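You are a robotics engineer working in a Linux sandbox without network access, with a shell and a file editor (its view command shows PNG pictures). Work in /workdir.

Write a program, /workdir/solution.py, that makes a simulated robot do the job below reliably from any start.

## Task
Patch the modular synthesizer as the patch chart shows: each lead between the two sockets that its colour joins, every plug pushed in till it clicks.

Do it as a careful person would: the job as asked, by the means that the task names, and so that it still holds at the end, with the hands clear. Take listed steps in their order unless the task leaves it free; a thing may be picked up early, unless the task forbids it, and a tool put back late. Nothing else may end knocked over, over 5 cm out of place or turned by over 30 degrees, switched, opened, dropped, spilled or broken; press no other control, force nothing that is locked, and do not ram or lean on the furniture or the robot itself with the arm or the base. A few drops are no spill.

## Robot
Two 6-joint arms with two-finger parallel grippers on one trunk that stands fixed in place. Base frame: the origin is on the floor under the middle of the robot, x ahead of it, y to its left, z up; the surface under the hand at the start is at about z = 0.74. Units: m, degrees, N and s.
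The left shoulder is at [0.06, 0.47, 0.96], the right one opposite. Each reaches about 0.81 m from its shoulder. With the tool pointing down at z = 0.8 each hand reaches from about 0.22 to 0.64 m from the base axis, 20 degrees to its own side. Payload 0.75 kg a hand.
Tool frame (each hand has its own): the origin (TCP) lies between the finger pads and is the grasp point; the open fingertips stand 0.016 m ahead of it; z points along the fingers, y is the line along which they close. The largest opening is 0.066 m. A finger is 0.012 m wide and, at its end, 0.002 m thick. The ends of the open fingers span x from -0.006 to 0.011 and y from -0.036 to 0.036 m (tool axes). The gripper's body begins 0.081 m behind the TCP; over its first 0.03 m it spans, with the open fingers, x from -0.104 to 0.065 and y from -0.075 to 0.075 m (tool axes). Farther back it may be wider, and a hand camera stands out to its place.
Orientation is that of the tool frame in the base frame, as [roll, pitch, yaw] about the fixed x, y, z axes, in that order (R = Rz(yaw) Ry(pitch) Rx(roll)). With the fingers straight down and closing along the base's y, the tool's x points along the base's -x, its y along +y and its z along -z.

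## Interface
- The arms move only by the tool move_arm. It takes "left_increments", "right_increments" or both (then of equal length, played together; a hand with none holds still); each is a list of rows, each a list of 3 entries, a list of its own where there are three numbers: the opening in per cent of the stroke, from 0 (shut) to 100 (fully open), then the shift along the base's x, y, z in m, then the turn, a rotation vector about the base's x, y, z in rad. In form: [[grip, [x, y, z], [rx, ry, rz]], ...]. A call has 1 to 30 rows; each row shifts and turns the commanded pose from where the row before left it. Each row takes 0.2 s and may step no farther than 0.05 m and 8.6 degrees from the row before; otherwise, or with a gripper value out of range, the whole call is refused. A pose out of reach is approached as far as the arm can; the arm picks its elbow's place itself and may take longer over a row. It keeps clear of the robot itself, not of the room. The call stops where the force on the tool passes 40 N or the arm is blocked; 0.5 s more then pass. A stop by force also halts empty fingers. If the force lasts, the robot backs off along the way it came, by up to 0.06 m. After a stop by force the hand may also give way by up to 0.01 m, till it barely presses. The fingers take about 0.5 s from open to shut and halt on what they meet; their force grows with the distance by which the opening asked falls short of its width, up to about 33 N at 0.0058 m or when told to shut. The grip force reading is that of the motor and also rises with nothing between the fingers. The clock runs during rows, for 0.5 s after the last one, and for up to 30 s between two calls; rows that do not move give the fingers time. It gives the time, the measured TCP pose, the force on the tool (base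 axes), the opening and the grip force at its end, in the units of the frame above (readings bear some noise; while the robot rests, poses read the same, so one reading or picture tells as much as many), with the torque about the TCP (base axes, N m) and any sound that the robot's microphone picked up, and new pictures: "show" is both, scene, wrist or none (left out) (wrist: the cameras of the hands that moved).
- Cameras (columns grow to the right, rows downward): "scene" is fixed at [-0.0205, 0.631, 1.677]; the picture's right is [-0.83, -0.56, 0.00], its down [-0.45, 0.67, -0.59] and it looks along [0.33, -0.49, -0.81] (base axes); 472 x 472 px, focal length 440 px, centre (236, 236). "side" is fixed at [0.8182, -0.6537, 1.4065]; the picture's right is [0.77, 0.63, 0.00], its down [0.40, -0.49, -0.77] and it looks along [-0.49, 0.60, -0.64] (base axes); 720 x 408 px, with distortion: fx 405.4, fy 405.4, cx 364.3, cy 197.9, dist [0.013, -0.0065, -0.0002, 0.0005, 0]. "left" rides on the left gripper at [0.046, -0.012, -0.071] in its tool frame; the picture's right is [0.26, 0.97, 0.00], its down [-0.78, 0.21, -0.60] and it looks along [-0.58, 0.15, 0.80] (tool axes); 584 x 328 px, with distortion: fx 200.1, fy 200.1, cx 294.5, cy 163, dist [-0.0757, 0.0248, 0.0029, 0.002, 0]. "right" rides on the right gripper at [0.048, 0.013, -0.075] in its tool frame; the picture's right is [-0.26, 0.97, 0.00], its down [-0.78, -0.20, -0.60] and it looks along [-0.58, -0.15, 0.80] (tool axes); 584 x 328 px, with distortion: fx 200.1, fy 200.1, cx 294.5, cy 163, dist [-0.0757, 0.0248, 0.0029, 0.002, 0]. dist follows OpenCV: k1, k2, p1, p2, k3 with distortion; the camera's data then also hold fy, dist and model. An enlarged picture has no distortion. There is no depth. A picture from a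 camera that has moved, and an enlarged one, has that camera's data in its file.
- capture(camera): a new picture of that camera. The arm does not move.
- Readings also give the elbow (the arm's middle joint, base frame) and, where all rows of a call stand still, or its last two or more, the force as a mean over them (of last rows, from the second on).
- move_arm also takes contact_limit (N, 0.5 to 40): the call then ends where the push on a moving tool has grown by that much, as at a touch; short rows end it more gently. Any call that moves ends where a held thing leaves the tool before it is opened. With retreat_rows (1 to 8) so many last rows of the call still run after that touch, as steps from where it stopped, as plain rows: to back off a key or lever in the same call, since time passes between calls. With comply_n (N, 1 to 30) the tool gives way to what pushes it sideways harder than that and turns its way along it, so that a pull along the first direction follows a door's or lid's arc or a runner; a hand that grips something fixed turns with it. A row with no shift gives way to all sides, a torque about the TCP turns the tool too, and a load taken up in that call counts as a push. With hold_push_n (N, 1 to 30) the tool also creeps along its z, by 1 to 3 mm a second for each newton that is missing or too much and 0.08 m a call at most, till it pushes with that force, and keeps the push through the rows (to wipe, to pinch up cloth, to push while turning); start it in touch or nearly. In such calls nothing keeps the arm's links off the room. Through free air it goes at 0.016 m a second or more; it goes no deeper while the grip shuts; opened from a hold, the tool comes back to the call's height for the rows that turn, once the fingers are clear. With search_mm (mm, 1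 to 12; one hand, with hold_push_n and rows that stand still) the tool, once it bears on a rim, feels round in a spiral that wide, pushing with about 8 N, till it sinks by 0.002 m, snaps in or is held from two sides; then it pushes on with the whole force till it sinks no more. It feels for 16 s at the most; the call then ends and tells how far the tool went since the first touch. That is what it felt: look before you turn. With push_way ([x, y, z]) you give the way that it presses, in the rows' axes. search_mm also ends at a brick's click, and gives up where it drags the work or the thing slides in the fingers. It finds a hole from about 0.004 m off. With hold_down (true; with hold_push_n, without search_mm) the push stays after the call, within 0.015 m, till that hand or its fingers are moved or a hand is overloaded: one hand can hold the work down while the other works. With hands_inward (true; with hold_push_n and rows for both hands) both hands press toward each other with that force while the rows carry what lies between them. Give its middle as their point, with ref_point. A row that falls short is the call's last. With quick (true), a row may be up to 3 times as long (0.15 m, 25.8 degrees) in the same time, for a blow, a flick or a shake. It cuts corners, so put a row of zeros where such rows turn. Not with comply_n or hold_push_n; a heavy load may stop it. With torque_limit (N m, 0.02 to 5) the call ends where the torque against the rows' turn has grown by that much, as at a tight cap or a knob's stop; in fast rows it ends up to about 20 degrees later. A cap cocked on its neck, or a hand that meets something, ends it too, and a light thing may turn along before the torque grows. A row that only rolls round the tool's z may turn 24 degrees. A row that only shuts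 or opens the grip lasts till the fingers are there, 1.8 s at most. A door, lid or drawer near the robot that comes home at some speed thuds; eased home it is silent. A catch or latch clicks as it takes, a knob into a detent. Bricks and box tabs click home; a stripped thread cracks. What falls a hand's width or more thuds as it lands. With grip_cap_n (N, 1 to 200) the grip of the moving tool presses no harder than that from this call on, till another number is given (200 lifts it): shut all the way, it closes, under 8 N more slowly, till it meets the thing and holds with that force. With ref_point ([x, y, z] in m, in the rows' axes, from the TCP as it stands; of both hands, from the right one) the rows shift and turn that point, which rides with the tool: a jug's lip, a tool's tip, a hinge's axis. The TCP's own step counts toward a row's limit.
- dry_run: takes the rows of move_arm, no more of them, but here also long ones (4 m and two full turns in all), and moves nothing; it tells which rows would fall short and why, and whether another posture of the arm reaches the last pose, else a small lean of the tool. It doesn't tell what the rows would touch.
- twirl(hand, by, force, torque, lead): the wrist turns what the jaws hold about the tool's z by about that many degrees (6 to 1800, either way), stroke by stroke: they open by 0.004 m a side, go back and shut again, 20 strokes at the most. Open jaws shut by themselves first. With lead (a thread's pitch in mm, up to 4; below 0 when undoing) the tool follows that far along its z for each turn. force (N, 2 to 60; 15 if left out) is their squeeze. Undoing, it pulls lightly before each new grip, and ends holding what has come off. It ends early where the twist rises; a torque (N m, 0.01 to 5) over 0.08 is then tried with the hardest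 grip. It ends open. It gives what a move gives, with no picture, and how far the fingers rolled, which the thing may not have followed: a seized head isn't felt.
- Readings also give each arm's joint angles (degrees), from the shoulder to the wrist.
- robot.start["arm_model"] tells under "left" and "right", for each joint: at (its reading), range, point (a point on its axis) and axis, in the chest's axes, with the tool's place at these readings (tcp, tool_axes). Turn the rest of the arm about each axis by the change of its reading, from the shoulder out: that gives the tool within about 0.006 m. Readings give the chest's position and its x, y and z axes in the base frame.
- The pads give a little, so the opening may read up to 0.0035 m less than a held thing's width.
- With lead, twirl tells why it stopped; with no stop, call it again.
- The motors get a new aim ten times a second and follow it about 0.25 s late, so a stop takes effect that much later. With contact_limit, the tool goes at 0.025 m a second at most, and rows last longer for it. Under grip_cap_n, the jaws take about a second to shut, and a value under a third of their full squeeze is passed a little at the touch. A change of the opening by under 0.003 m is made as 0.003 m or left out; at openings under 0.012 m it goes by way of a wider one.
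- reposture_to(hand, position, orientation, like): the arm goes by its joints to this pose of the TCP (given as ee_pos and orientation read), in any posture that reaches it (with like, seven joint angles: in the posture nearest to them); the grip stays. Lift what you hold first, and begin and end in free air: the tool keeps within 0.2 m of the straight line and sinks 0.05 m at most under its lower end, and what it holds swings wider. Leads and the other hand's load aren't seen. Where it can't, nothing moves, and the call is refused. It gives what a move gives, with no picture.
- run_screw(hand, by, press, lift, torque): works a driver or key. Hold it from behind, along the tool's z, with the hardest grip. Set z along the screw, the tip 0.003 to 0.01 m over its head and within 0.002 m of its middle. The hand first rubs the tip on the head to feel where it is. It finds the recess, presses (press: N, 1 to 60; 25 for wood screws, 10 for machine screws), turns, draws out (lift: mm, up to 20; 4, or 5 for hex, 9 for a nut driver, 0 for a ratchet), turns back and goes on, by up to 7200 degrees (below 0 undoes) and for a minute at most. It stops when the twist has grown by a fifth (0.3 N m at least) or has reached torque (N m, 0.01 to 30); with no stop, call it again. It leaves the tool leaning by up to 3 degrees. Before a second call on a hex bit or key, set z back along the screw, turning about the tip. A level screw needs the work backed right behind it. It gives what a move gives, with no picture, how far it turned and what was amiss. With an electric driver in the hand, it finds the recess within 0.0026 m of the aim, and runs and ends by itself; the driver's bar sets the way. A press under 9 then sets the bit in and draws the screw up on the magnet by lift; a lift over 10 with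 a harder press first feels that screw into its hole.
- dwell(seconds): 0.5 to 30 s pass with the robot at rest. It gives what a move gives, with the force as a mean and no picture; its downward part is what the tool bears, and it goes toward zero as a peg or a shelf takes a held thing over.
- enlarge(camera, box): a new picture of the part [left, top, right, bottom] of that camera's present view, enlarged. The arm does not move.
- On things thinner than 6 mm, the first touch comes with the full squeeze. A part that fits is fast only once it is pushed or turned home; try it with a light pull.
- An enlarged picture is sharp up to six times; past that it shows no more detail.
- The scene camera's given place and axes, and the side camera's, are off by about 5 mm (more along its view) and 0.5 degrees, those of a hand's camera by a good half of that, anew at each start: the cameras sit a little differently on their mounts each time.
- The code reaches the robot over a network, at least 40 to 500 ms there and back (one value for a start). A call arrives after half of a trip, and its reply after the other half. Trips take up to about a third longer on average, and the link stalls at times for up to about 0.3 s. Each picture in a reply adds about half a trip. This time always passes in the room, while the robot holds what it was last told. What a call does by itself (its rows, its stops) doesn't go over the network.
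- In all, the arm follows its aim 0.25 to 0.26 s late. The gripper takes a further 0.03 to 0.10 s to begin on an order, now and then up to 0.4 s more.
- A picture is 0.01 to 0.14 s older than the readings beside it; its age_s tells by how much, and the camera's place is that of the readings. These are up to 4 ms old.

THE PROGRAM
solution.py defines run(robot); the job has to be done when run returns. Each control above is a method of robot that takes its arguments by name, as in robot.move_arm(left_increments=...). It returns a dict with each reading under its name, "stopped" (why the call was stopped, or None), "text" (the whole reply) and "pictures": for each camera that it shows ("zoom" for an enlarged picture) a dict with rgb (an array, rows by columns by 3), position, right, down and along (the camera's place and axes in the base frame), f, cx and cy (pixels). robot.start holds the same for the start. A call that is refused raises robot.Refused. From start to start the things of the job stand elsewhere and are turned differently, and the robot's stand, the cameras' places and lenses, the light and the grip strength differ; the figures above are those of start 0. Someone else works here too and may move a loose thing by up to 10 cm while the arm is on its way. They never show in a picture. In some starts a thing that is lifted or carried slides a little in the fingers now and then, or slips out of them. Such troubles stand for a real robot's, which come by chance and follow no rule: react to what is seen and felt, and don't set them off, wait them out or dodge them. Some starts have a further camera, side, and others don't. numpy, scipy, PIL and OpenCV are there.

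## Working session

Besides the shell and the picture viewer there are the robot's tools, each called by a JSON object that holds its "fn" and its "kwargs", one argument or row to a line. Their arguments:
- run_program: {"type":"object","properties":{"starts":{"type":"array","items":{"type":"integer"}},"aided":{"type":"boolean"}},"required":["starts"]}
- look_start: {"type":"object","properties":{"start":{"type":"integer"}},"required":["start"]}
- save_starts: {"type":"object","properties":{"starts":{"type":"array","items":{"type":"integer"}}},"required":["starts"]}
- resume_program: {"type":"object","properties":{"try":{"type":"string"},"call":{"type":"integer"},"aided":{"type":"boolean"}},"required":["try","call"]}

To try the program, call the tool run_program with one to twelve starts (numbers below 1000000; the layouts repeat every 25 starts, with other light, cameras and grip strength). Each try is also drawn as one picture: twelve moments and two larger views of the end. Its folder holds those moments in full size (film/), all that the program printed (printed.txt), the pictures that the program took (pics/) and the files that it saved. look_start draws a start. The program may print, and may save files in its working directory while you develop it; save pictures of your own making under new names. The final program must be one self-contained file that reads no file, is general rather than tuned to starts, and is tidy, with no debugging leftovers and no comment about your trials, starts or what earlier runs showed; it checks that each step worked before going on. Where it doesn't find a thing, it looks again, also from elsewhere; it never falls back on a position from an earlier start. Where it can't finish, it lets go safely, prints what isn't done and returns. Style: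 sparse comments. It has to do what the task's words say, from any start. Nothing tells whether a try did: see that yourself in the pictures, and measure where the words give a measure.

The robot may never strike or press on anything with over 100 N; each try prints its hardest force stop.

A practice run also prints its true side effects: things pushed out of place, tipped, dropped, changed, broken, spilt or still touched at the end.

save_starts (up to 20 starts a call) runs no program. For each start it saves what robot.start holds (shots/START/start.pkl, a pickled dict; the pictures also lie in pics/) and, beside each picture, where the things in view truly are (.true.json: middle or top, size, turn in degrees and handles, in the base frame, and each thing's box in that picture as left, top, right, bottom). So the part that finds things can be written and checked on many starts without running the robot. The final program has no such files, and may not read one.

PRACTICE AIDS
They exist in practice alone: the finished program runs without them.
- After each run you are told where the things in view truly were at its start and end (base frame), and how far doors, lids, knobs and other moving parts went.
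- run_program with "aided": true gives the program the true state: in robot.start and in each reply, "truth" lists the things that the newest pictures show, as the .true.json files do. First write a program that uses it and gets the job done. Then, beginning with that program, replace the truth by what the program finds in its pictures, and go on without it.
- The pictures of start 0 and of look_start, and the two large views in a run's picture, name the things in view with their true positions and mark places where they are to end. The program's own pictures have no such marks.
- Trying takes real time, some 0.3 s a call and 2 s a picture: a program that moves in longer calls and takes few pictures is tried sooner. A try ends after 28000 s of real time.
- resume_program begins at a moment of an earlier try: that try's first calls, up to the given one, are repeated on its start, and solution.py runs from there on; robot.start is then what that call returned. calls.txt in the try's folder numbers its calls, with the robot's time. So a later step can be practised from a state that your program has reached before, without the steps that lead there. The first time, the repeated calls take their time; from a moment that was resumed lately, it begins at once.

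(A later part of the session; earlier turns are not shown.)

{"fn": "run_program", "kwargs": {
  "starts": [0,4,6,7,13,16,20,21],
  "aided": true
}}

```text
start 0: the program ran to its end; ended at 114 s after 52 calls; force stops 0; side effects: none; picture: runs/014_start0/film.png
truly, at the start (base frame, m): red synthesizer lead middle [0.341, -0.21, 0.743]; red synthesizer plug middle [0.489, -0.205, 0.747], turned 83.0 degrees; red synthesizer plug middle [0.484, -0.249, 0.747], turned 83.0 degrees; yellow synthesizer lead middle [0.291, 0.439, 0.743]; yellow synthesizer plug middle [0.44, 0.432, 0.747], turned 79.0 degrees; yellow synthesizer plug middle [0.431, 0.389, 0.747], turned 79.0 degrees; blue synthesizer lead middle [0.431, -0.393, 0.743]; blue synthesizer plug middle [0.549, -0.302, 0.747], turned 119.0 degrees; blue synthesizer plug middle [0.57, -0.341, 0.747], turned 119.0 degrees; green synthesizer lead middle [0.381, 0.549, 0.743]; green synthesizer plug middle [0.529, 0.534, 0.747], turned 76.0 degrees; green synthesizer plug middle [0.518, 0.491, 0.747], turned 76.0 degrees; orange synthesizer lead middle [0.414, 0.32, 0.743]; orange synthesizer plug middle [0.561, 0.301, 0.747], turned 74.0 degrees; orange synthesizer plug middle [0.549, 0.259, 0.747], turned 74.0 degrees; modular amplifier knob middle [0.481, -0.109, 0.807], turned to -0.0 degrees (shut -135.0, open 135.0)
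truly, at the end (base frame, m): red synthesizer lead middle [0.341, -0.21, 0.743]; red synthesizer plug middle [0.489, -0.205, 0.747], turned 83.0 degrees; red synthesizer plug middle [0.484, -0.249, 0.747], turned 83.0 degrees; yellow synthesizer lead middle [0.291, 0.439, 0.743]; yellow synthesizer plug middle [0.44, 0.432, 0.747], turned 79.0 degrees; yellow synthesizer plug middle [0.431, 0.389, 0.747], turned 79.0 degrees; blue synthesizer lead middle [0.431, -0.393, 0.743]; blue synthesizer plug middle [0.549, -0.302, 0.747], turned 119.0 degrees; blue synthesizer plug middle [0.57, -0.341, 0.747], turned 119.0 degrees; green synthesizer lead middle [0.381, 0.549, 0.743]; green synthesizer plug middle [0.529, 0.534, 0.747], turned 76.0 degrees; green synthesizer plug middle [0.518, 0.491, 0.747], turned 76.0 degrees; orange synthesizer lead middle [0.414, 0.32, 0.743]; orange synthesizer plug middle [0.561, 0.301, 0.747], turned 74.0 degrees; orange synthesizer plug middle [0.549, 0.259, 0.747], turned 74.0 degrees; modular keys knob middle [0.506, 0.153, 0.807], turned to -0.0 degrees (shut -135.0, open 135.0)
truly, parts that move: modular amplifier knob turns from -135 (shut) to 135 (open) degrees: -0 at the start, -0 to -0 on the way, -0 at the end; modular keys knob turns from -135 (shut) to 135 (open) degrees: -0 at the start, -0 to -0 on the way, -0 at the end; modular oscillator knob turns from -135 (shut) to 135 (open) degrees: -0 at the start, -0 to -0 on the way, -0 at the end; modular envelope knob turns from -135 (shut) to 135 (open) degrees: -0 at the start, -0 to -0 on the way, -0 at the end

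start 4: the program ran to its end; ended at 130 s after 36 calls; force stops 0; side effects: none; picture: runs/014_start4/film.png
truly, at the start (base frame, m): red synthesizer lead middle [0.423, -0.407, 0.743]; red synthesizer plug middle [0.563, -0.357, 0.747], turned 101.0 degrees; red synthesizer plug middle [0.571, -0.401, 0.747], turned 101.0 degrees; yellow synthesizer lead middle [0.438, 0.31, 0.743]; yellow synthesizer plug middle [0.584, 0.279, 0.747], turned 68.0 degrees; yellow synthesizer plug middle [0.567, 0.239, 0.747], turned 71.0 degrees; blue synthesizer lead middle [0.457, -0.542, 0.743]; blue synthesizer plug middle [0.591, -0.478, 0.747], turned 107.0 degrees; blue synthesizer plug middle [0.604, -0.52, 0.747], turned 107.0 degrees; green synthesizer lead middle [0.374, 0.301, 0.744]; green synthesizer plug middle [0.502, 0.373, 0.748], turned 106.0 degrees; green synthesizer plug middle [0.52, 0.334, 0.747], turned 108.0 degrees; orange synthesizer lead middle [0.494, 0.094, 0.743]; orange synthesizer plug middle [0.639, 0.079, 0.747], turned 82.0 degrees; orange synthesizer plug middle [0.633, 0.035, 0.747], turned 82.0 degrees; modular amplifier knob middle [0.495, -0.227, 0.807], turned to -0.0 degrees (shut -135.0, open 135.0)
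truly, at the end (base frame, m): red synthesizer lead middle [0.423, -0.407, 0.743]; red synthesizer plug middle [0.563, -0.357, 0.747], turned 101.0 degrees; red synthesizer plug middle [0.571, -0.401, 0.747], turned 101.0 degrees; yellow synthesizer lead middle [0.438, 0.31, 0.743]; yellow synthesizer plug middle [0.584, 0.279, 0.747], turned 68.0 degrees; yellow synthesizer plug middle [0.567, 0.239, 0.747], turned 71.0 degrees; blue synthesizer lead middle [0.457, -0.542, 0.743]; blue synthesizer plug middle [0.591, -0.478, 0.747], turned 107.0 degrees; blue synthesizer plug middle [0.604, -0.52, 0.747], turned 107.0 degrees; green synthesizer lead middle [0.374, 0.301, 0.744]; green synthesizer plug middle [0.502, 0.373, 0.748], turned 106.0 degrees; green synthesizer plug middle [0.52, 0.334, 0.747], turned 108.0 degrees; orange synthesizer lead middle [0.494, 0.094, 0.743]; orange synthesizer plug middle [0.639, 0.079, 0.747], turned 82.0 degrees; orange synthesizer plug middle [0.633, 0.035, 0.747], turned 82.0 degrees; modular amplifier knob middle [0.495, -0.227, 0.807], turned to -0.0 degrees (shut -135.0, open 135.0)
truly, parts that move: modular amplifier knob turns from -135 (shut) to 135 (open) degrees: -0 at the start, -0 to -0 on the way, -0 at the end; modular keys knob turns from -135 (shut) to 135 (open) degrees: -0 at the start, -0 to -0 on the way, -0 at the end; modular oscillator knob turns from -135 (shut) to 135 (open) degrees: -0 at the start, -0 to -0 on the way, -0 at the end; modular envelope knob turns from -135 (shut) to 135 (open) degrees: -0 at the start, -0 to -0 on the way, -0 at the end
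Traceback (most recent call last):
  File "solution.py", line 1454, in run
    experiment(rec)
    ~~~~~~~~~~^^^^^
  File "solution.py", line 1462, in experiment
    J.patch=J.read_chart(); checkpoint(J)
            ~~~~~~~~~~~~^^
  File "solution.py", line 892, in read_chart
    raise Failed('the chart could not be read')
<run_path>.Failed: the chart could not be read

start 6: the program ran to its end; ended at 131 s after 52 calls; force stops 0; side effects: none; picture: runs/014_start6/film.png
truly, at the start (base frame, m): red synthesizer lead middle [0.3, -0.117, 0.743]; red synthesizer plug middle [0.445, -0.148, 0.747], turned 69.0 degrees; red synthesizer plug middle [0.429, -0.189, 0.747], turned 69.0 degrees; yellow synthesizer lead middle [0.401, 0.402, 0.743]; yellow synthesizer plug middle [0.529, 0.477, 0.747], turned 112.0 degrees; yellow synthesizer plug middle [0.546, 0.436, 0.747], turned 112.0 degrees; blue synthesizer lead middle [0.481, -0.075, 0.743]; blue synthesizer plug middle [0.621, -0.124, 0.747], turned 63.0 degrees; blue synthesizer plug middle [0.601, -0.163, 0.747], turned 63.0 degrees; green synthesizer lead middle [0.406, 0.649, 0.743]; green synthesizer plug middle [0.552, 0.621, 0.747], turned 70.0 degrees; green synthesizer plug middle [0.537, 0.579, 0.747], turned 70.0 degrees; orange synthesizer lead middle [0.3, 0.361, 0.744]; orange synthesizer plug middle [0.449, 0.368, 0.748], turned 86.0 degrees; orange synthesizer plug middle [0.444, 0.324, 0.747], turned 84.0 degrees; modular synthesizer middle [0.482, 0.107, 0.771], turned -84.0 degrees
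truly, at the end (base frame, m): red synthesizer lead middle [0.3, -0.117, 0.743]; red synthesizer plug middle [0.445, -0.148, 0.747], turned 69.0 degrees; red synthesizer plug middle [0.429, -0.189, 0.747], turned 69.0 degrees; yellow synthesizer lead middle [0.401, 0.402, 0.743]; yellow synthesizer plug middle [0.529, 0.477, 0.747], turned 112.0 degrees; yellow synthesizer plug middle [0.546, 0.436, 0.747], turned 112.0 degrees; blue synthesizer lead middle [0.481, -0.075, 0.743]; blue synthesizer plug middle [0.621, -0.124, 0.747], turned 63.0 degrees; blue synthesizer plug middle [0.601, -0.163, 0.747], turned 63.0 degrees; green synthesizer lead middle [0.406, 0.649, 0.743]; green synthesizer plug middle [0.552, 0.621, 0.747], turned 70.0 degrees; green synthesizer plug middle [0.537, 0.579, 0.747], turned 70.0 degrees; orange synthesizer lead middle [0.3, 0.361, 0.744]; orange synthesizer plug middle [0.449, 0.368, 0.748], turned 86.0 degrees; orange synthesizer plug middle [0.444, 0.324, 0.747], turned 84.0 degrees; modular keys knob middle [0.532, 0.244, 0.807], turned to -0.0 degrees (shut -135.0, open 135.0)
truly, parts that move: modular keys knob turns from -135 (shut) to 135 (open) degrees: -0 at the start, -0 to -0 on the way, -0 at the end; modular oscillator knob turns from -135 (shut) to 135 (open) degrees: -0 at the start, -0 to -0 on the way, -0 at the end; modular envelope knob turns from -135 (shut) to 135 (open) degrees: -0 at the start, -0 to -0 on the way, -0 at the end; modular amplifier knob turns from -135 (shut) to 135 (open) degrees: -0 at the start, -0 to -0 on the way, -0 at the end

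start 7: the program ran to its end; ended at 110 s after 52 calls; force stops 0; side effects: none; picture: runs/014_start7/film.png
truly, at the start (base frame, m): red synthesizer lead middle [0.56, -0.203, 0.743]; red synthesizer plug middle [0.7, -0.25, 0.747], turned 63.0 degrees; red synthesizer plug middle [0.68, -0.29, 0.747], turned 63.0 degrees; yellow synthesizer lead middle [0.54, 0.215, 0.745]; yellow synthesizer plug middle [0.657, 0.302, 0.747], turned 114.0 degrees; yellow synthesizer plug middle [0.675, 0.261, 0.747], turned 114.0 degrees; blue synthesizer lead middle [0.319, -0.336, 0.742]; blue synthesizer plug middle [0.455, -0.395, 0.747], turned 59.0 degrees; blue synthesizer plug middle [0.432, -0.432, 0.747], turned 59.0 degrees; green synthesizer lead middle [0.372, 0.435, 0.743]; green synthesizer plug middle [0.521, 0.438, 0.747], turned 83.0 degrees; green synthesizer plug middle [0.515, 0.394, 0.747], turned 83.0 degrees; orange synthesizer lead middle [0.345, 0.312, 0.743]; orange synthesizer plug middle [0.474, 0.239, 0.747], turned 52.0 degrees; orange synthesizer plug middle [0.447, 0.204, 0.747], turned 52.0 degrees; modular synthesizer middle [0.498, -0.048, 0.771], turned -105.0 degrees
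truly, at the end (base frame, m): red synthesizer lead middle [0.56, -0.203, 0.743]; red synthesizer plug middle [0.7, -0.25, 0.747], turned 63.0 degrees; red synthesizer plug middle [0.68, -0.29, 0.747], turned 63.0 degrees; yellow synthesizer lead middle [0.54, 0.215, 0.745]; yellow synthesizer plug middle [0.657, 0.302, 0.747], turned 114.0 degrees; yellow synthesizer plug middle [0.675, 0.261, 0.747], turned 114.0 degrees; blue synthesizer lead middle [0.319, -0.336, 0.742]; blue synthesizer plug middle [0.455, -0.395, 0.747], turned 59.0 degrees; blue synthesizer plug middle [0.432, -0.432, 0.747], turned 59.0 degrees; green synthesizer lead middle [0.372, 0.435, 0.743]; green synthesizer plug middle [0.521, 0.438, 0.747], turned 83.0 degrees; green synthesizer plug middle [0.515, 0.394, 0.747], turned 83.0 degrees; orange synthesizer lead middle [0.345, 0.312, 0.743]; orange synthesizer plug middle [0.474, 0.239, 0.747], turned 52.0 degrees; orange synthesizer plug middle [0.447, 0.204, 0.747], turned 52.0 degrees; modular amplifier knob middle [0.525, -0.192, 0.807], turned to -0.0 degrees (shut -135.0, open 135.0)
truly, parts that move: modular amplifier knob turns from -135 (shut) to 135 (open) degrees: -0 at the start, -0 to -0 on the way, -0 at the end; modular oscillator knob turns from -135 (shut) to 135 (open) degrees: -0 at the start, -0 to -0 on the way, -0 at the end; modular envelope knob turns from -135 (shut) to 135 (open) degrees: -0 at the start, -0 to -0 on the way, -0 at the end; modular keys knob turns from -135 (shut) to 135 (open) degrees: -0 at the start, -0 to -0 on the way, -0 at the end

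start 13: the program ran to its end; ended at 142 s after 35 calls; force stops 0; side effects: none; picture: runs/014_start13/film.png
truly, at the start (base frame, m): red synthesizer lead middle [0.407, -0.203, 0.743]; red synthesizer plug middle [0.547, -0.154, 0.747], turned 101.0 degrees; red synthesizer plug middle [0.555, -0.198, 0.747], turned 101.0 degrees; yellow synthesizer lead middle [0.488, 0.452, 0.743]; yellow synthesizer plug middle [0.635, 0.425, 0.747], turned 70.0 degrees; yellow synthesizer plug middle [0.619, 0.383, 0.747], turned 72.0 degrees; blue synthesizer lead middle [0.3, -0.335, 0.743]; blue synthesizer plug middle [0.429, -0.262, 0.747], turned 111.0 degrees; blue synthesizer plug middle [0.445, -0.303, 0.747], turned 111.0 degrees; green synthesizer lead middle [0.396, 0.494, 0.744]; green synthesizer plug middle [0.513, 0.582, 0.747], turned 120.0 degrees; green synthesizer plug middle [0.54, 0.537, 0.747], turned 107.0 degrees; orange synthesizer lead middle [0.28, 0.294, 0.743]; orange synthesizer plug middle [0.391, 0.393, 0.747], turned 123.0 degrees; orange synthesizer plug middle [0.415, 0.356, 0.747], turned 123.0 degrees; modular keys knob middle [0.554, 0.233, 0.807], turned to -0.0 degrees (shut -135.0, open 135.0)
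truly, at the end (base frame, m): red synthesizer lead middle [0.407, -0.203, 0.743]; red synthesizer plug middle [0.547, -0.154, 0.747], turned 101.0 degrees; red synthesizer plug middle [0.555, -0.198, 0.747], turned 101.0 degrees; yellow synthesizer lead middle [0.488, 0.452, 0.743]; yellow synthesizer plug middle [0.635, 0.425, 0.747], turned 70.0 degrees; yellow synthesizer plug middle [0.619, 0.383, 0.747], turned 72.0 degrees; blue synthesizer lead middle [0.3, -0.335, 0.743]; blue synthesizer plug middle [0.429, -0.262, 0.747], turned 111.0 degrees; blue synthesizer plug middle [0.445, -0.303, 0.747], turned 111.0 degrees; green synthesizer lead middle [0.396, 0.494, 0.744]; green synthesizer plug middle [0.513, 0.582, 0.747], turned 120.0 degrees; green synthesizer plug middle [0.54, 0.537, 0.747], turned 107.0 degrees; orange synthesizer lead middle [0.28, 0.294, 0.743]; orange synthesizer plug middle [0.391, 0.393, 0.747], turned 123.0 degrees; orange synthesizer plug middle [0.415, 0.356, 0.747], turned 123.0 degrees; modular keys knob middle [0.554, 0.233, 0.807], turned to -0.0 degrees (shut -135.0, open 135.0)
truly, parts that move: modular keys knob turns from -135 (shut) to 135 (open) degrees: -0 at the start, -0 to -0 on the way, -0 at the end; modular oscillator knob turns from -135 (shut) to 135 (open) degrees: -0 at the start, -0 to -0 on the way, -0 at the end; modular amplifier knob turns from -135 (shut) to 135 (open) degrees: -0 at the start, -0 to -0 on the way, -0 at the end; modular envelope knob turns from -135 (shut) to 135 (open) degrees: -0 at the start, -0 to -0 on the way, -0 at the end
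Traceback (most recent call last):
  File "solution.py", line 1454, in run
    experiment(rec)
    ~~~~~~~~~~^^^^^
  File "solution.py", line 1462, in experiment
    J.patch=J.read_chart(); checkpoint(J)
            ~~~~~~~~~~~~^^
  File "solution.py", line 892, in read_chart
    raise Failed('the chart could not be read')
<run_path>.Failed: the chart could not be read

start 16: the program ran to its end; ended at 116 s after 54 calls; force stops 0; side effects: none; picture: runs/014_start16/film.png
truly, at the start (base frame, m): red synthesizer lead middle [0.466, -0.267, 0.743]; red synthesizer plug middle [0.589, -0.182, 0.747], turned 118.0 degrees; red synthesizer plug middle [0.605, -0.22, 0.747], turned 112.0 degrees; yellow synthesizer lead middle [0.324, 0.317, 0.742]; yellow synthesizer plug middle [0.434, 0.417, 0.747], turned 124.0 degrees; yellow synthesizer plug middle [0.458, 0.38, 0.747], turned 124.0 degrees; blue synthesizer lead middle [0.499, -0.307, 0.744]; blue synthesizer plug middle [0.652, -0.295, 0.747], turned 91.0 degrees; blue synthesizer plug middle [0.638, -0.337, 0.747], turned 92.0 degrees; green synthesizer lead middle [0.493, 0.549, 0.743]; green synthesizer plug middle [0.635, 0.506, 0.747], turned 65.0 degrees; green synthesizer plug middle [0.617, 0.466, 0.747], turned 65.0 degrees; orange synthesizer lead middle [0.465, 0.367, 0.748]; orange synthesizer plug middle [0.611, 0.364, 0.747], turned 81.0 degrees; orange synthesizer plug middle [0.604, 0.32, 0.747], turned 81.0 degrees; modular synthesizer middle [0.532, 0.063, 0.771], turned -86.0 degrees
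truly, at the end (base frame, m): red synthesizer lead middle [0.466, -0.267, 0.743]; red synthesizer plug middle [0.605, -0.22, 0.747], turned 112.0 degrees; yellow synthesizer lead middle [0.324, 0.317, 0.742]; yellow synthesizer plug middle [0.434, 0.417, 0.747], turned 124.0 degrees; yellow synthesizer plug middle [0.458, 0.38, 0.747], turned 124.0 degrees; blue synthesizer lead middle [0.499, -0.307, 0.744]; blue synthesizer plug middle [0.652, -0.295, 0.747], turned 91.0 degrees; blue synthesizer plug middle [0.638, -0.337, 0.747], turned 92.0 degrees; green synthesizer lead middle [0.493, 0.549, 0.743]; green synthesizer plug middle [0.635, 0.506, 0.747], turned 65.0 degrees; green synthesizer plug middle [0.617, 0.466, 0.747], turned 65.0 degrees; orange synthesizer lead middle [0.465, 0.367, 0.748]; orange synthesizer plug middle [0.611, 0.364, 0.747], turned 81.0 degrees; orange synthesizer plug middle [0.604, 0.32, 0.747], turned 81.0 degrees; modular keys knob middle [0.586, 0.199, 0.807], turned to -0.0 degrees (shut -135.0, open 135.0); modular oscillator knob middle [0.591, 0.133, 0.807], turned to -0.0 degrees (shut -135.0, open 135.0)
truly, parts that move: modular keys knob turns from -135 (shut) to 135 (open) degrees: -0 at the start, -0 to -0 on the way, -0 at the end; modular oscillator knob turns from -135 (shut) to 135 (open) degrees: -0 at the start, -0 to -0 on the way, -0 at the end; modular amplifier knob turns from -135 (shut) to 135 (open) degrees: -0 at the start, -0 to -0 on the way, -0 at the end; modular envelope knob turns from -135 (shut) to 135 (open) degrees: -0 at the start, -0 to -0 on the way, -0 at the end

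start 20: the program ran to its end; ended at 128 s after 35 calls; force stops 0; side effects: none; picture: runs/014_start20/film.png
truly, at the start (base frame, m): red synthesizer lead middle [0.328, -0.27, 0.743]; red synthesizer plug middle [0.463, -0.208, 0.747], turned 106.0 degrees; red synthesizer plug middle [0.475, -0.251, 0.747], turned 106.0 degrees; yellow synthesizer lead middle [0.46, 0.4, 0.745]; yellow synthesizer plug middle [0.602, 0.437, 0.747], turned 98.0 degrees; yellow synthesizer plug middle [0.609, 0.396, 0.747], turned 94.0 degrees; blue synthesizer lead middle [0.509, -0.29, 0.743]; blue synthesizer plug middle [0.642, -0.223, 0.747], turned 109.0 degrees; blue synthesizer plug middle [0.656, -0.264, 0.747], turned 109.0 degrees; green synthesizer lead middle [0.546, 0.527, 0.743]; green synthesizer plug middle [0.694, 0.531, 0.747], turned 83.0 degrees; green synthesizer plug middle [0.689, 0.488, 0.747], turned 83.0 degrees; orange synthesizer lead middle [0.485, 0.377, 0.743]; orange synthesizer plug middle [0.623, 0.322, 0.747], turned 60.0 degrees; orange synthesizer plug middle [0.6, 0.283, 0.747], turned 61.0 degrees; modular synthesizer middle [0.496, 0.046, 0.771], turned -95.0 degrees
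truly, at the end (base frame, m): red synthesizer lead middle [0.328, -0.27, 0.743]; red synthesizer plug middle [0.463, -0.208, 0.747], turned 106.0 degrees; red synthesizer plug middle [0.475, -0.251, 0.747], turned 106.0 degrees; yellow synthesizer lead middle [0.46, 0.4, 0.745]; yellow synthesizer plug middle [0.602, 0.437, 0.747], turned 98.0 degrees; yellow synthesizer plug middle [0.609, 0.396, 0.747], turned 94.0 degrees; blue synthesizer lead middle [0.509, -0.29, 0.743]; blue synthesizer plug middle [0.642, -0.223, 0.747], turned 109.0 degrees; blue synthesizer plug middle [0.656, -0.264, 0.747], turned 109.0 degrees; green synthesizer lead middle [0.546, 0.527, 0.743]; green synthesizer plug middle [0.694, 0.531, 0.747], turned 83.0 degrees; green synthesizer plug middle [0.689, 0.488, 0.747], turned 83.0 degrees; orange synthesizer lead middle [0.485, 0.377, 0.743]; orange synthesizer plug middle [0.623, 0.322, 0.747], turned 60.0 degrees; orange synthesizer plug middle [0.6, 0.283, 0.747], turned 61.0 degrees; modular keys knob middle [0.569, 0.173, 0.807], turned to -0.0 degrees (shut -135.0, open 135.0)
truly, parts that move: modular keys knob turns from -135 (shut) to 135 (open) degrees: -0 at the start, -0 to -0 on the way, -0 at the end; modular oscillator knob turns from -135 (shut) to 135 (open) degrees: -0 at the start, -0 to -0 on the way, -0 at the end; modular amplifier knob turns from -135 (shut) to 135 (open) degrees: -0 at the start, -0 to -0 on the way, -0 at the end; modular envelope knob turns from -135 (shut) to 135 (open) degrees: -0 at the start, -0 to -0 on the way, -0 at the end
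Traceback (most recent call last):
  File "solution.py", line 1454, in run
    experiment(rec)
    ~~~~~~~~~~^^^^^
  File "solution.py", line 1462, in experiment
    J.patch=J.read_chart(); checkpoint(J)
            ~~~~~~~~~~~~^^
  File "solution.py", line 892, in read_chart
    raise Failed('the chart could not be read')
<run_path>.Failed: the chart could not be read

start 21: the program ran to its end; ended at 116 s after 52 calls; force stops 0; side effects: none; picture: runs/014_start21/film.png
truly, at the start (base frame, m): red synthesizer lead middle [0.415, -0.371, 0.743]; red synthesizer plug middle [0.562, -0.348, 0.747], turned 90.0 degrees; red synthesizer plug middle [0.562, -0.393, 0.747], turned 90.0 degrees; yellow synthesizer lead middle [0.365, 0.203, 0.743]; yellow synthesizer plug middle [0.498, 0.265, 0.747], turned 107.0 degrees; yellow synthesizer plug middle [0.512, 0.224, 0.747], turned 100.0 degrees; blue synthesizer lead middle [0.393, -0.438, 0.743]; blue synthesizer plug middle [0.541, -0.449, 0.747], turned 77.0 degrees; blue synthesizer plug middle [0.531, -0.492, 0.747], turned 77.0 degrees; green synthesizer lead middle [0.48, 0.387, 0.743]; green synthesizer plug middle [0.624, 0.35, 0.747], turned 67.0 degrees; green synthesizer plug middle [0.606, 0.31, 0.747], turned 67.0 degrees; orange synthesizer lead middle [0.385, 0.121, 0.746]; orange synthesizer plug middle [0.528, 0.157, 0.747], turned -77.0 degrees; orange synthesizer plug middle [0.528, 0.106, 0.747], turned -100.0 degrees; modular keys knob middle [0.447, 0.05, 0.807], turned to -0.0 degrees (shut -135.0, open 135.0)
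truly, at the end (base frame, m): red synthesizer lead middle [0.415, -0.371, 0.743]; red synthesizer plug middle [0.562, -0.348, 0.747], turned 90.0 degrees; red synthesizer plug middle [0.562, -0.393, 0.747], turned 90.0 degrees; yellow synthesizer lead middle [0.365, 0.203, 0.743]; yellow synthesizer plug middle [0.498, 0.265, 0.747], turned 107.0 degrees; yellow synthesizer plug middle [0.512, 0.224, 0.747], turned 100.0 degrees; blue synthesizer lead middle [0.393, -0.438, 0.743]; blue synthesizer plug middle [0.541, -0.449, 0.747], turned 77.0 degrees; blue synthesizer plug middle [0.531, -0.492, 0.747], turned 77.0 degrees; green synthesizer lead middle [0.48, 0.387, 0.743]; green synthesizer plug middle [0.624, 0.35, 0.747], turned 67.0 degrees; green synthesizer plug middle [0.606, 0.31, 0.747], turned 67.0 degrees; orange synthesizer lead middle [0.385, 0.121, 0.746]; orange synthesizer plug middle [0.528, 0.157, 0.747], turned -77.0 degrees; orange synthesizer plug middle [0.528, 0.106, 0.747], turned -100.0 degrees; modular amplifier knob middle [0.542, -0.196, 0.807], turned to -0.0 degrees (shut -135.0, open 135.0)
truly, parts that move: modular keys knob turns from -135 (shut) to 135 (open) degrees: -0 at the start, -0 to -0 on the way, -0 at the end; modular amplifier knob turns from -135 (shut) to 135 (open) degrees: -0 at the start, -0 to -0 on the way, -0 at the end; modular oscillator knob turns from -135 (shut) to 135 (open) degrees: -0 at the start, -0 to -0 on the way, -0 at the end; modular envelope knob turns from -135 (shut) to 135 (open) degrees: -0 at the start, -0 to -0 on the way, -0 at the end
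```

```bash
cd /workdir; grep -h probe runs/014_start0/notes.txt | cut -c1-200; for d in runs/014_*; do echo $d; grep -v "   miss\|probe" $d/notes.txt | cut -c1-150; done
```

```text
[26 89s] probe 0.30 0.00 every row is in reach
[27 89s] probe 0.27 0.00 every row is in reach
[28 89s] probe 0.24 0.00 every row is in reach
[29 89s] probe 0.21 0.00 left hand would fall short: row 3 (row 3: the arm would meet the robot's body; short by 0.015 m and 0.0 degrees; no clear posture reaches the last pose from here; it does with
[30 89s] probe 0.18 0.00 left hand would fall short: row 3 (row 3: the arm would meet the robot's body; short by 0.103 m and 0.0 degrees; no clear posture reaches the last pose from here)
[31 89s] probe 0.15 0.00 left hand would fall short: row 3 (row 3: the arm would meet the robot's body; short by 0.104 m and 0.0 degrees; no clear posture reaches the last pose from here)
[32 89s] probe 0.12 0.00 left hand would fall short: row 3 (row 3: the arm would meet the robot's body; short by 0.104 m and 0.0 degrees; no clear posture reaches the last pose from here)
[33 89s] probe 0.06 0.00 left hand would fall short: row 3 (row 3: the arm would meet the robot's body; short by 0.103 m and 0.0 degrees; no clear posture reaches the last pose from here)
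[34 89s] probe 0 0.00 left hand would fall short: row 3 (row 3: the arm would meet the robot's body; short by 0.104 m and 0.0 degrees; no clear posture reaches the last pose from here)
[35 89s] probe 0.10 0.15 left hand would fall short: row 3 (row 3: the arm would meet the robot's body; short by 0.103 m and 0.0 degrees; no clear posture reaches the last pose from here)
[36 89s] probe 0.10 -0.05 left hand would fall short: row 3 (row 3: the arm would meet the robot's body; short by 0.103 m and 0.0 degrees; no clear posture reaches the last pose from here)
runs/014_start0
[23 83s] panel [430.82  23.87 800.18] [array([-1.12, -0.09,  0.18,  1.05, -2.3 , -1.25]), array([-0.28,  0.72, -0.69, -1.53,  2.37,  2.  ])]
[24 86s] chart contrast -0.41542813
[24 86s] chart [0.58 0.   0.74] {'red': [(0, 0), (1, 0)], 'yellow': [(0, 1), (3, 0)], 'blue': [(1, 2), (2, 0)], 'green': [(2, 2), (4, 0)], 'orange': [
[25 89s] checkpoint
runs/014_start13
[23 95s] panel [480.8  111.11 799.83] [array([0.49, 0.14, 0.09, 0.38, 0.29, 0.49]), array([ 0.38,  0.16,  0.01,  0.05, -1.94, -1.48])]
[24 98s] chart contrast -0.3284723
[24 98s] chart [0.71 0.05 0.74] None
[26 105s] chart contrast -0.3494629
[26 105s] chart [0.71 0.05 0.74] None
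[28 114s] chart contrast -0.35972416
[28 114s] chart [0.71 0.05 0.74] None
[30 121s] chart contrast -0.37350586
[30 121s] chart [0.71 0.05 0.74] None
[32 129s] chart contrast -0.35543117
[32 129s] chart [0.71 0.05 0.74] None
[34 137s] chart contrast -0.34376928
[34 137s] chart [0.7  0.05 0.74] None
[35 142s] Traceback (most recent call last):
  File "solution.py", line 1454, in run
    experiment(rec)
    ~~~~~~~~~~^^^^^
  File "solution.py", line 1462, in experiment
    J.patch=J.read_chart(); checkpoint(J)
            ~~~~~~~~~~~~^^
  File "solution.py", line 892, in read_chart
    raise Failed('the chart could not be read')
<run_path>.Failed: the chart could not be read

runs/014_start16
[23 80s] panel [532.14  59.79 800.63] [array([ 0.57, -0.25,  0.2 , -2.71, -1.02,  0.58]), array([-1.26, -0.2 ,  0.29,  2.08,  0.56, -1.21])]
[24 83s] chart contrast -0.4082591
[24 83s] chart [0.79 0.09 0.74] None
[26 90s] chart contrast -0.39469028
[26 90s] chart [0.78 0.09 0.74] {'red': [(0, 0), (1, 0)], 'yellow': [(0, 1), (3, 0)], 'blue': [(1, 2), (2, 0)], 'green': [(2, 2), (4, 0)], 'orange': [
[27 94s] checkpoint
runs/014_start20
[23 85s] panel [495.68  38.44 801.2 ] [array([ 0.31, -0.26, -0.01, -3.42, -1.62, -2.78]), array([-0.33,  0.12,  0.17, -1.74,  1.6 ,  0.35])]
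[24 88s] chart contrast -0.3489267
[24 88s] chart [ 0.7  -0.01  0.74] None
[26 94s] chart contrast -0.37013838
[26 94s] chart [ 0.7  -0.01  0.74] None
[28 102s] chart contrast -0.36264503
[28 102s] chart [ 0.7  -0.01  0.74] None
[30 109s] chart contrast -0.38811827
[30 109s] chart [ 0.7  -0.01  0.74] None
[32 116s] chart contrast -0.3637062
[32 116s] chart [ 0.7  -0.01  0.74] None
[34 124s] chart contrast -0.36240909
[34 124s] chart [ 0.7  -0.01  0.74] None
[35 128s] Traceback (most recent call last):
  File "solution.py", line 1454, in run
    experiment(rec)
    ~~~~~~~~~~^^^^^
  File "solution.py", line 1462, in experiment
    J.patch=J.read_chart(); checkpoint(J)
            ~~~~~~~~~~~~^^
  File "solution.py", line 892, in read_chart
    raise Failed('the chart could not be read')
<run_path>.Failed: the chart could not be read

runs/014_start21
[23 85s] panel [433.4  -90.69 800.3 ] [array([ 0.98, -0.06,  0.45, -0.17,  2.32,  0.75]), array([ 2.28,  0.11, -0.04, -3.32, -1.97,  1.51])]
[24 88s] chart contrast -0.44009802
[24 88s] chart [ 0.69 -0.02  0.74] {'red': [(0, 0), (1, 0)], 'yellow': [(0, 1), (3, 0)], 'blue': [(1, 2), (2, 0)], 'green': [(2, 2), (4, 0)], 'orange'
[25 91s] checkpoint
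runs/014_start4
[24 86s] panel [434.17 -94.83 801.44] [array([ 1.08, -0.65,  0.63, -3.41, -0.96,  0.91]), array([-0.41, -0.34,  0.11,  0.72,  0.13, -3.17])]
[25 89s] chart contrast -0.30706492
[25 89s] chart [ 0.74 -0.16  0.74] None
[27 96s] chart contrast -0.35379583
[27 96s] chart [ 0.74 -0.15  0.74] None
[29 103s] chart contrast -0.34362656
[29 103s] chart [ 0.75 -0.16  0.74] None
[31 110s] chart contrast -0.386273
[31 110s] chart [ 0.75 -0.16  0.74] None
[33 118s] chart contrast -0.3491719
[33 118s] chart [ 0.74 -0.16  0.74] None
[35 126s] chart contrast -0.3361175
[35 126s] chart [ 0.74 -0.15  0.74] None
[36 129s] Traceback (most recent call last):
  File "solution.py", line 1454, in run
    experiment(rec)
    ~~~~~~~~~~^^^^^
  File "solution.py", line 1462, in experiment
    J.patch=J.read_chart(); checkpoint(J)
            ~~~~~~~~~~~~^^
  File "solution.py", line 892, in read_chart
    raise Failed('the chart could not be read')
<run_path>.Failed: the chart could not be read

runs/014_start6
[23 91s] panel [481.41 104.62 800.92] [array([-1.86,  0.32, -0.6 ,  3.64, -0.55, -1.97]), array([-0.15,  0.25, -0.44, -0.27,  1.23,  0.76])]
[24 94s] chart contrast -0.43543983
[24 94s] chart [0.71 0.21 0.74] {'red': [(0, 0), (1, 0)], 'yellow': [(0, 1), (3, 0)], 'blue': [(1, 2), (2, 0)], 'green': [(2, 2), (4, 0)], 'orange': [
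[25 97s] checkpoint
runs/014_start7
[23 81s] panel [498.79 -50.87 800.73] [array([-0.39, -0.22,  0.36,  0.05, -2.1 ,  4.2 ]), array([-0.9 , -0.04, -0.16,  1.45,  0.64, -2.44])]
[24 84s] chart contrast -0.40370166
[24 84s] chart [0.77 0.03 0.74] {'red': [(0, 0), (1, 0)], 'yellow': [(0, 1), (3, 0)], 'blue': [(1, 2), (2, 0)], 'green': [(2, 2), (4, 0)], 'orange': [
[25 87s] checkpoint
```

```bash
cd /workdir; ls; ls dev src; wc -l src/*.py; cat src/a_base.py src/b_arm.py
```

```text
dev
pics
runs
shots
solution.py
src
src_v1
start0
view
dev:
build.py
cal_004_start11.pkl
cal_004_start2.pkl
cam.py
core0.py
draw.py
e1.py
e10.py
e2.py
e3.py
e4.py
e5.py
e6.py
e7.py
e8.py
e9.py
fake.py
h6.py
h7.py
harness.py
kin.py
layouts.pkl
montage.py
panel.py
pics.py
resume.py
t1.py
t2.py
t3.py
t4.py
t5.py
t6.py
t7.py
t8.py
truths.py
x10.py
x11.py
x12.py
x2.py
x3.py
x4.py
x5.py
x6.py
x7.py
x8.py
x9.py

src:
a_base.py
b_arm.py
c_panel.py
d_plug.py
e_rig.py
f_job.py
  184 src/a_base.py
  120 src/b_arm.py
  204 src/c_panel.py
  160 src/d_plug.py
  265 src/e_rig.py
  434 src/f_job.py
 1367 total
"""Patch the modular synthesizer as its chart shows.

Both arms are first calibrated against the socket rings. A plug is then picked up by its pin, passed
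to the other hand, which takes the barrel from behind, and pushed into its socket till it clicks.
"""
import cv2
import numpy as np
from scipy import ndimage
from scipy.optimize import least_squares
from scipy.spatial.transform import Rotation

X, Y, Z = np.eye(3)
DEG = np.pi / 180


class Failed(Exception):
    pass


# ---------------------------------------------------------------- geometry (poses are 4 x 4, batched)

def norm(v):
    return np.linalg.norm(v, axis=-1)


def unit(v):
    return v / np.maximum(norm(v), 1e-12)[..., None]


def dot(a, b):
    return (a * b).sum(-1)


def over(x):
    return np.maximum(x, 0)


def vec(*parts):
    return np.stack(np.broadcast_arrays(*parts), -1).astype(float)


def pose(position=(0, 0, 0), axes=np.eye(3)):
    position = np.asarray(position, float)
    out = np.zeros(np.broadcast_shapes(position.shape[:-1], axes.shape[:-2]) + (4, 4))
    out[..., :3, :3], out[..., :3, 3], out[..., 3, 3] = axes, position, 1
    return out


def spin(angle, i, j):
    out = pose(np.zeros(np.shape(angle) + (3,)))
    out[..., i, i] = out[..., j, j] = np.cos(angle)
    out[..., j, i], out[..., i, j] = np.sin(angle), -np.sin(angle)
    return out


def rx(angle):
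    return spin(angle, 1, 2)


def ry(angle):
    return spin(angle, 2, 0)


def rz(angle):
    return spin(angle, 0, 1)


def place(frame):
    return frame[..., :3, 3]


def axis(frame, i=2):
    return frame[..., :3, i]


def inv(frame):
    axes = np.swapaxes(frame[..., :3, :3], -1, -2)
    return pose(-(axes @ frame[..., :3, 3:])[..., 0], axes)


def apply(frame, points):
    return np.asarray(points) @ np.swapaxes(frame[..., :3, :3], -1, -2) + frame[..., None, :3, 3]


def nudge(six):
    return pose(six[..., :3], Rotation.from_rotvec(six[..., 3:]).as_matrix())


def between(a, b):
    step = inv(a) @ b
    return np.concatenate([place(step), Rotation.from_matrix(step[..., :3, :3]).as_rotvec()], -1)


def turn_between(a, b):
    return Rotation.from_matrix(b[..., :3, :3] @ np.swapaxes(a[..., :3, :3], -1, -2)).as_rotvec()


def facing(position, direction):
    """A pose with z along the direction and y level."""
    return (pose(position) @ rz(np.arctan2(direction[..., 1], direction[..., 0]))
            @ ry(np.arctan2(norm(direction[..., :2]), direction[..., 2])))


def box_distance(points, low, high):
    out = np.maximum(low - points, points - high)
    return norm(over(out)) + np.minimum(out.max(-1), 0)


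def rod_distance(points, a, b):
    share = np.clip((points - a) @ (b - a) / dot(b - a, b - a), 0, 1)
    return norm(points - a - share[..., None] * (b - a))


def minimise(cost, middle, spread, rounds=14, size=300, first=1500):
    """Evolutionary search; cost takes a batch of parameter rows."""
    random = np.random.default_rng(0)
    middle, spread = np.array(middle, float), np.array(spread, float)
    pool = np.vstack([middle, middle + spread * random.uniform(-1, 1, (first, len(middle)))])
    costs = cost(pool)
    for turn in range(rounds):
        keep = np.argsort(costs)[:max(size // (3 + turn), 12)]
        pool, costs = pool[keep], costs[keep]
        a, b, c = pool[random.integers(len(pool), size=(3, size))]
        young = a + (b - c) * random.uniform(0, 1, (size, 1))
        young += spread * random.normal(size=young.shape) * 0.12 * 0.7 ** turn
        pool, costs = np.vstack([pool, young]), np.concatenate([costs, cost(young)])
    return pool[costs.argmin()], costs.min()


# ---------------------------------------------------------------- pictures

def camera_pose(picture):
    axes = np.stack([picture['right'], picture['down'], picture['along']], 1)
    return pose(picture['position'], Rotation.from_matrix(axes).as_matrix())


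def sample(image, pixels):
    flat = np.nan_to_num(pixels, nan=-9).clip(-9, 9999).astype(np.float32).reshape(-1, pixels.shape[-2], 2)
    parts = [cv2.remap(image, part, None, cv2.INTER_LINEAR) for part in np.array_split(flat, len(flat) // 30000 + 1)]
    return np.concatenate(parts).reshape(pixels.shape[:-1] + image.shape[2:])


def blur(image, sigma):
    return cv2.GaussianBlur(image.astype(np.float32), (0, 0), sigma)


def chroma(rgb):
    logs = np.log(rgb.astype(np.float32) + 8)
    return logs[..., :2] - logs[..., 1:]


class View:
    def __init__(self, picture, frame):
        self.rgb, self.pose = np.asarray(picture['rgb']), frame
        self.f = np.array([picture['f'], picture.get('fy', picture['f'])], float)
        self.centre = np.array([picture['cx'], picture['cy']], float)
        self.dist = np.array(picture.get('dist', np.zeros(5)), float)
        self.size = np.array(self.rgb.shape[1::-1])

    def project(self, points, frame=None):
        frame = self.pose if frame is None else frame
        local = (points - place(frame)) @ frame[:3, :3]
        flat = local[..., :2] / np.where(local[..., 2:] > 0.005, local[..., 2:], np.nan)
        if self.dist.any():
            k1, k2, p1, p2, k3 = self.dist
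            x, y = flat[..., 0], flat[..., 1]
            r = x * x + y * y
            gain = 1 + r * (k1 + r * (k2 + r * k3)) + 2 * (p1 * y + p2 * x)
            flat = flat * gain[..., None] + r[..., None] * [p2, p1]
        return flat * self.f + self.centre

    def rays(self, pixels):
        flat = (np.reshape(pixels, (-1, 1, 2)) - self.centre) / self.f
        flat = cv2.undistortPointsIter(flat, np.eye(3), self.dist, None, None, (cv2.TERM_CRITERIA_COUNT, 25, 0))
        return unit(np.c_[flat[:, 0], np.ones(len(flat))] @ self.pose[:3, :3].T)

    def shows(self, points, border=0):
        pixels = self.project(points)
        return ((pixels >= border) & (pixels <= self.size - 1 - border)).all(-1)

    def rectify(self, plane, half, step):
        """The picture laid on the x-y plane of a pose; returns it with each pixel's place in that plane."""
        grid = vec(*np.meshgrid(*(np.arange(-h, h, step) for h in half), indexing='ij'), 0)
        return sample(self.rgb, self.project(apply(plane, grid))), grid


# ---------------------------------------------------------------- the arms

UPPER_ARM, FOREARM, HAND = 0.3059, 0.3, 0.2
STROKE = 0.066
JOINT_LOW = np.array([-120, -60, 22, -150, 16, -166]) * DEG
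JOINT_HIGH = np.array([120, 78, 155, 150, 118, 166]) * DEG
PLAY = np.array([0.17, 0.62, 0.43, 0.25, 0.1, 0.22]) * DEG
STIFFNESS = np.array([43, 235, 250, 40, 90, 20])

# Balls (x, y, z, radius) that cover the hand; a finger's y counts from its pad.
FINGER_BALLS = np.array([
    [0, 1, 13.5, 2], [7.5, 1, 14, 2], [3.5, 2, 9, 3], [-1, 3, 3, 4], [7, 3, 3, 4], [-3, 5, -5, 5], [7.5, 5.5, -5, 5.5],
    [-5, 7, -15, 6], [8, 9, -15, 7], [-8, 11, -30, 10], [12, 13, -30, 11], [-16, 14, -52, 14], [14, 16, -50, 15],
    [0, 15, -73, 22]]) / 1000
BODY_BALLS = np.array([
    [0, -56, -94, 27], [0, -20, -94, 27], [0, 20, -94, 27], [0, 56, -94, 27], [-87, 0, -125, 36], [-45, 0, -125, 26],
    [0, 0, -130, 40], [0, 0, -168, 40], [0, 0, -205, 45]]) / 1000
CAMERA_BALL = np.array([53, 13, -87, 14]) / 1000
# The outline of a fingertip as the hand camera sees it.
FINGER_OUTLINE = np.array([[-15, 3.63, -25], [-1.2, -0.17, 15], [8.87, 0.09, 15.6], [14.6, 14.8, -15]]) / 1000


def sag(joints):
    """How far gravity pulls the joints off their command."""
    fore = joints[..., 1] + joints[..., 2]
    lever = np.sin(fore) + 0.3 * (np.sin(fore) * np.cos(joints[..., 4])
                                  + np.cos(fore) * np.cos(joints[..., 3]) * np.sin(joints[..., 4]))
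    return vec(0, 0.62 * (1.6 * np.sin(joints[..., 1]) + lever), 0.48 * lever, 0, 0, 0) * DEG


class Arm:
    def __init__(self, start, side):
        self.side, self.sign = side, 1 if side == 'left' else -1
        self.shoulder = np.add(start['chest position'], start['arm_model'][side]['point'][1])
        self.offset = np.zeros(6)
        self.read(start)
        self.mount = self.given_mount = inv(self.tool) @ camera_pose(start['pictures'][side])
        self.lens = View(start['pictures'][side], self.mount)
        self.command = self.reading - sag(self.joints)
        self.grip = STROKE
        # The held plug's pose in the tool's frame: as last seen, and as it was taken.
        self.hold = self.anchor = None

    def read(self, reply):
        axes = Rotation.from_euler('xyz', reply[self.side + '_orientation'], degrees=True).as_matrix()
        self.reading = self.solve(pose(reply[self.side + '_ee_pos'], axes))
        self.opening = reply[self.side + '_opening']
        self.wrench = np.r_[reply.get(self.side + '_mean force', reply[self.side + '_force']), reply[self.side + '_torque']]

    @property
    def joints(self):
        return self.reading + self.offset

    @property
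    def tool(self):
        return self.forward(self.joints)

    def chain(self, joints):
        q = np.moveaxis(joints, -1, 0)
        elbow = pose(self.shoulder) @ rz(q[0]) @ ry(q[1]) @ pose(UPPER_ARM * Z)
        wrist = elbow @ ry(q[2]) @ pose(FOREARM * Z)
        return elbow, wrist, wrist @ rz(q[3]) @ ry(q[4]) @ rz(q[5]) @ pose(HAND * Z)

    def forward(self, joints):
        return self.chain(joints)[2]

    def solve(self, tool):
        wrist = place(tool) - HAND * axis(tool) - self.shoulder
        waist = np.arctan2(wrist[..., 1], wrist[..., 0])
        bend = (dot(wrist, wrist) - UPPER_ARM ** 2 - FOREARM ** 2) / (2 * UPPER_ARM * FOREARM)
        elbow = np.arccos(np.clip(bend, -1, 1))
        lift = (np.arctan2(norm(wrist[..., :2]), wrist[..., 2])
                - np.arctan2(FOREARM * np.sin(elbow), UPPER_ARM + FOREARM * np.cos(elbow)))
        w = ry(-lift - elbow) @ rz(-waist) @ tool
        # Out of reach shows as a negative elbow angle.
        return vec(waist, lift, elbow - over(bend - 1), np.arctan2(w[..., 1, 2], w[..., 0, 2]),
                   np.arccos(np.clip(w[..., 2, 2], -1, 1)), np.arctan2(w[..., 2, 1], -w[..., 2, 0]))

    def strain(self, joints):
        """Zero inside the joints' working range."""
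        reading = joints - self.offset
        return (over(JOINT_LOW - reading) + over(reading - JOINT_HIGH)).sum(-1)

    def balls(self, joints, opening):
        elbow, wrist, tool = self.chain(joints)
        finger = FINGER_BALLS + [0, opening / 2, 0, 0]
        hand = np.vstack([finger, finger * [1, -1, 1, 1], CAMERA_BALL * [1, -self.sign, 1, 1], BODY_BALLS])
        links = [apply(end, np.outer([0, -0.06, -0.12, -0.18, -0.24], Z)) for end in (wrist, elbow)]
        return np.concatenate([apply(tool, hand[:, :3])] + links, -2), np.r_[hand[:, 3], np.full(10, 0.045)]

    def yielding(self, joints, wrench):
        """How far the command must lie beyond the joints for the tool to exert a force and torque."""
        tool, moved = self.forward(joints), self.forward(joints + 1e-5 * np.eye(6))
        return wrench @ np.c_[place(moved) - place(tool), turn_between(tool, moved)].T / 1e-5 / STIFFNESS

    def commands(self, path, speed):
        """One command a row for a path of true joint angles, allowing for sag and for the play in the joints."""
        readings = np.vstack([self.reading, path - self.offset])
        lead = self.command - self.reading + sag(self.joints)
        slack = np.clip(lead, -PLAY, PLAY)
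        rest = np.clip(lead - slack, -0.3 * PLAY, 0.3 * PLAY)
        commands = [self.command]
        for before, now in zip(readings, readings[1:]):
            way = np.clip((now - before) / (0.03 * DEG), -1, 1)
            slack = np.where(way * slack > 0.7 * PLAY * abs(way), slack,
                             slack + abs(way) * (0.8 * PLAY * np.sign(way) - slack))
            commands.append(now - sag(now + self.offset) + slack + rest)
        commands = np.array(commands)
        poses = self.forward(commands)
        steps = between(poses[:-1], poses[1:])
        clock = np.r_[0, np.cumsum(np.maximum(norm(steps[:, :3]) / (0.2 * speed), norm(steps[:, 3:]) / 0.125))]
        ticks = np.linspace(0, clock[-1], int(clock[-1] * 1.1) + 2)[1:]
        return vec(*(np.interp(np.r_[ticks, clock[-1]], clock, joint) for joint in commands.T))

    def rows(self, commands):
        poses = self.forward(np.vstack([self.command, commands]))
        return [[float(100 * self.grip / STROKE), shift.tolist(), turn.tolist()]
                for shift, turn in zip(np.diff(place(poses), axis=0), turn_between(poses[:-1], poses[1:]))]
```

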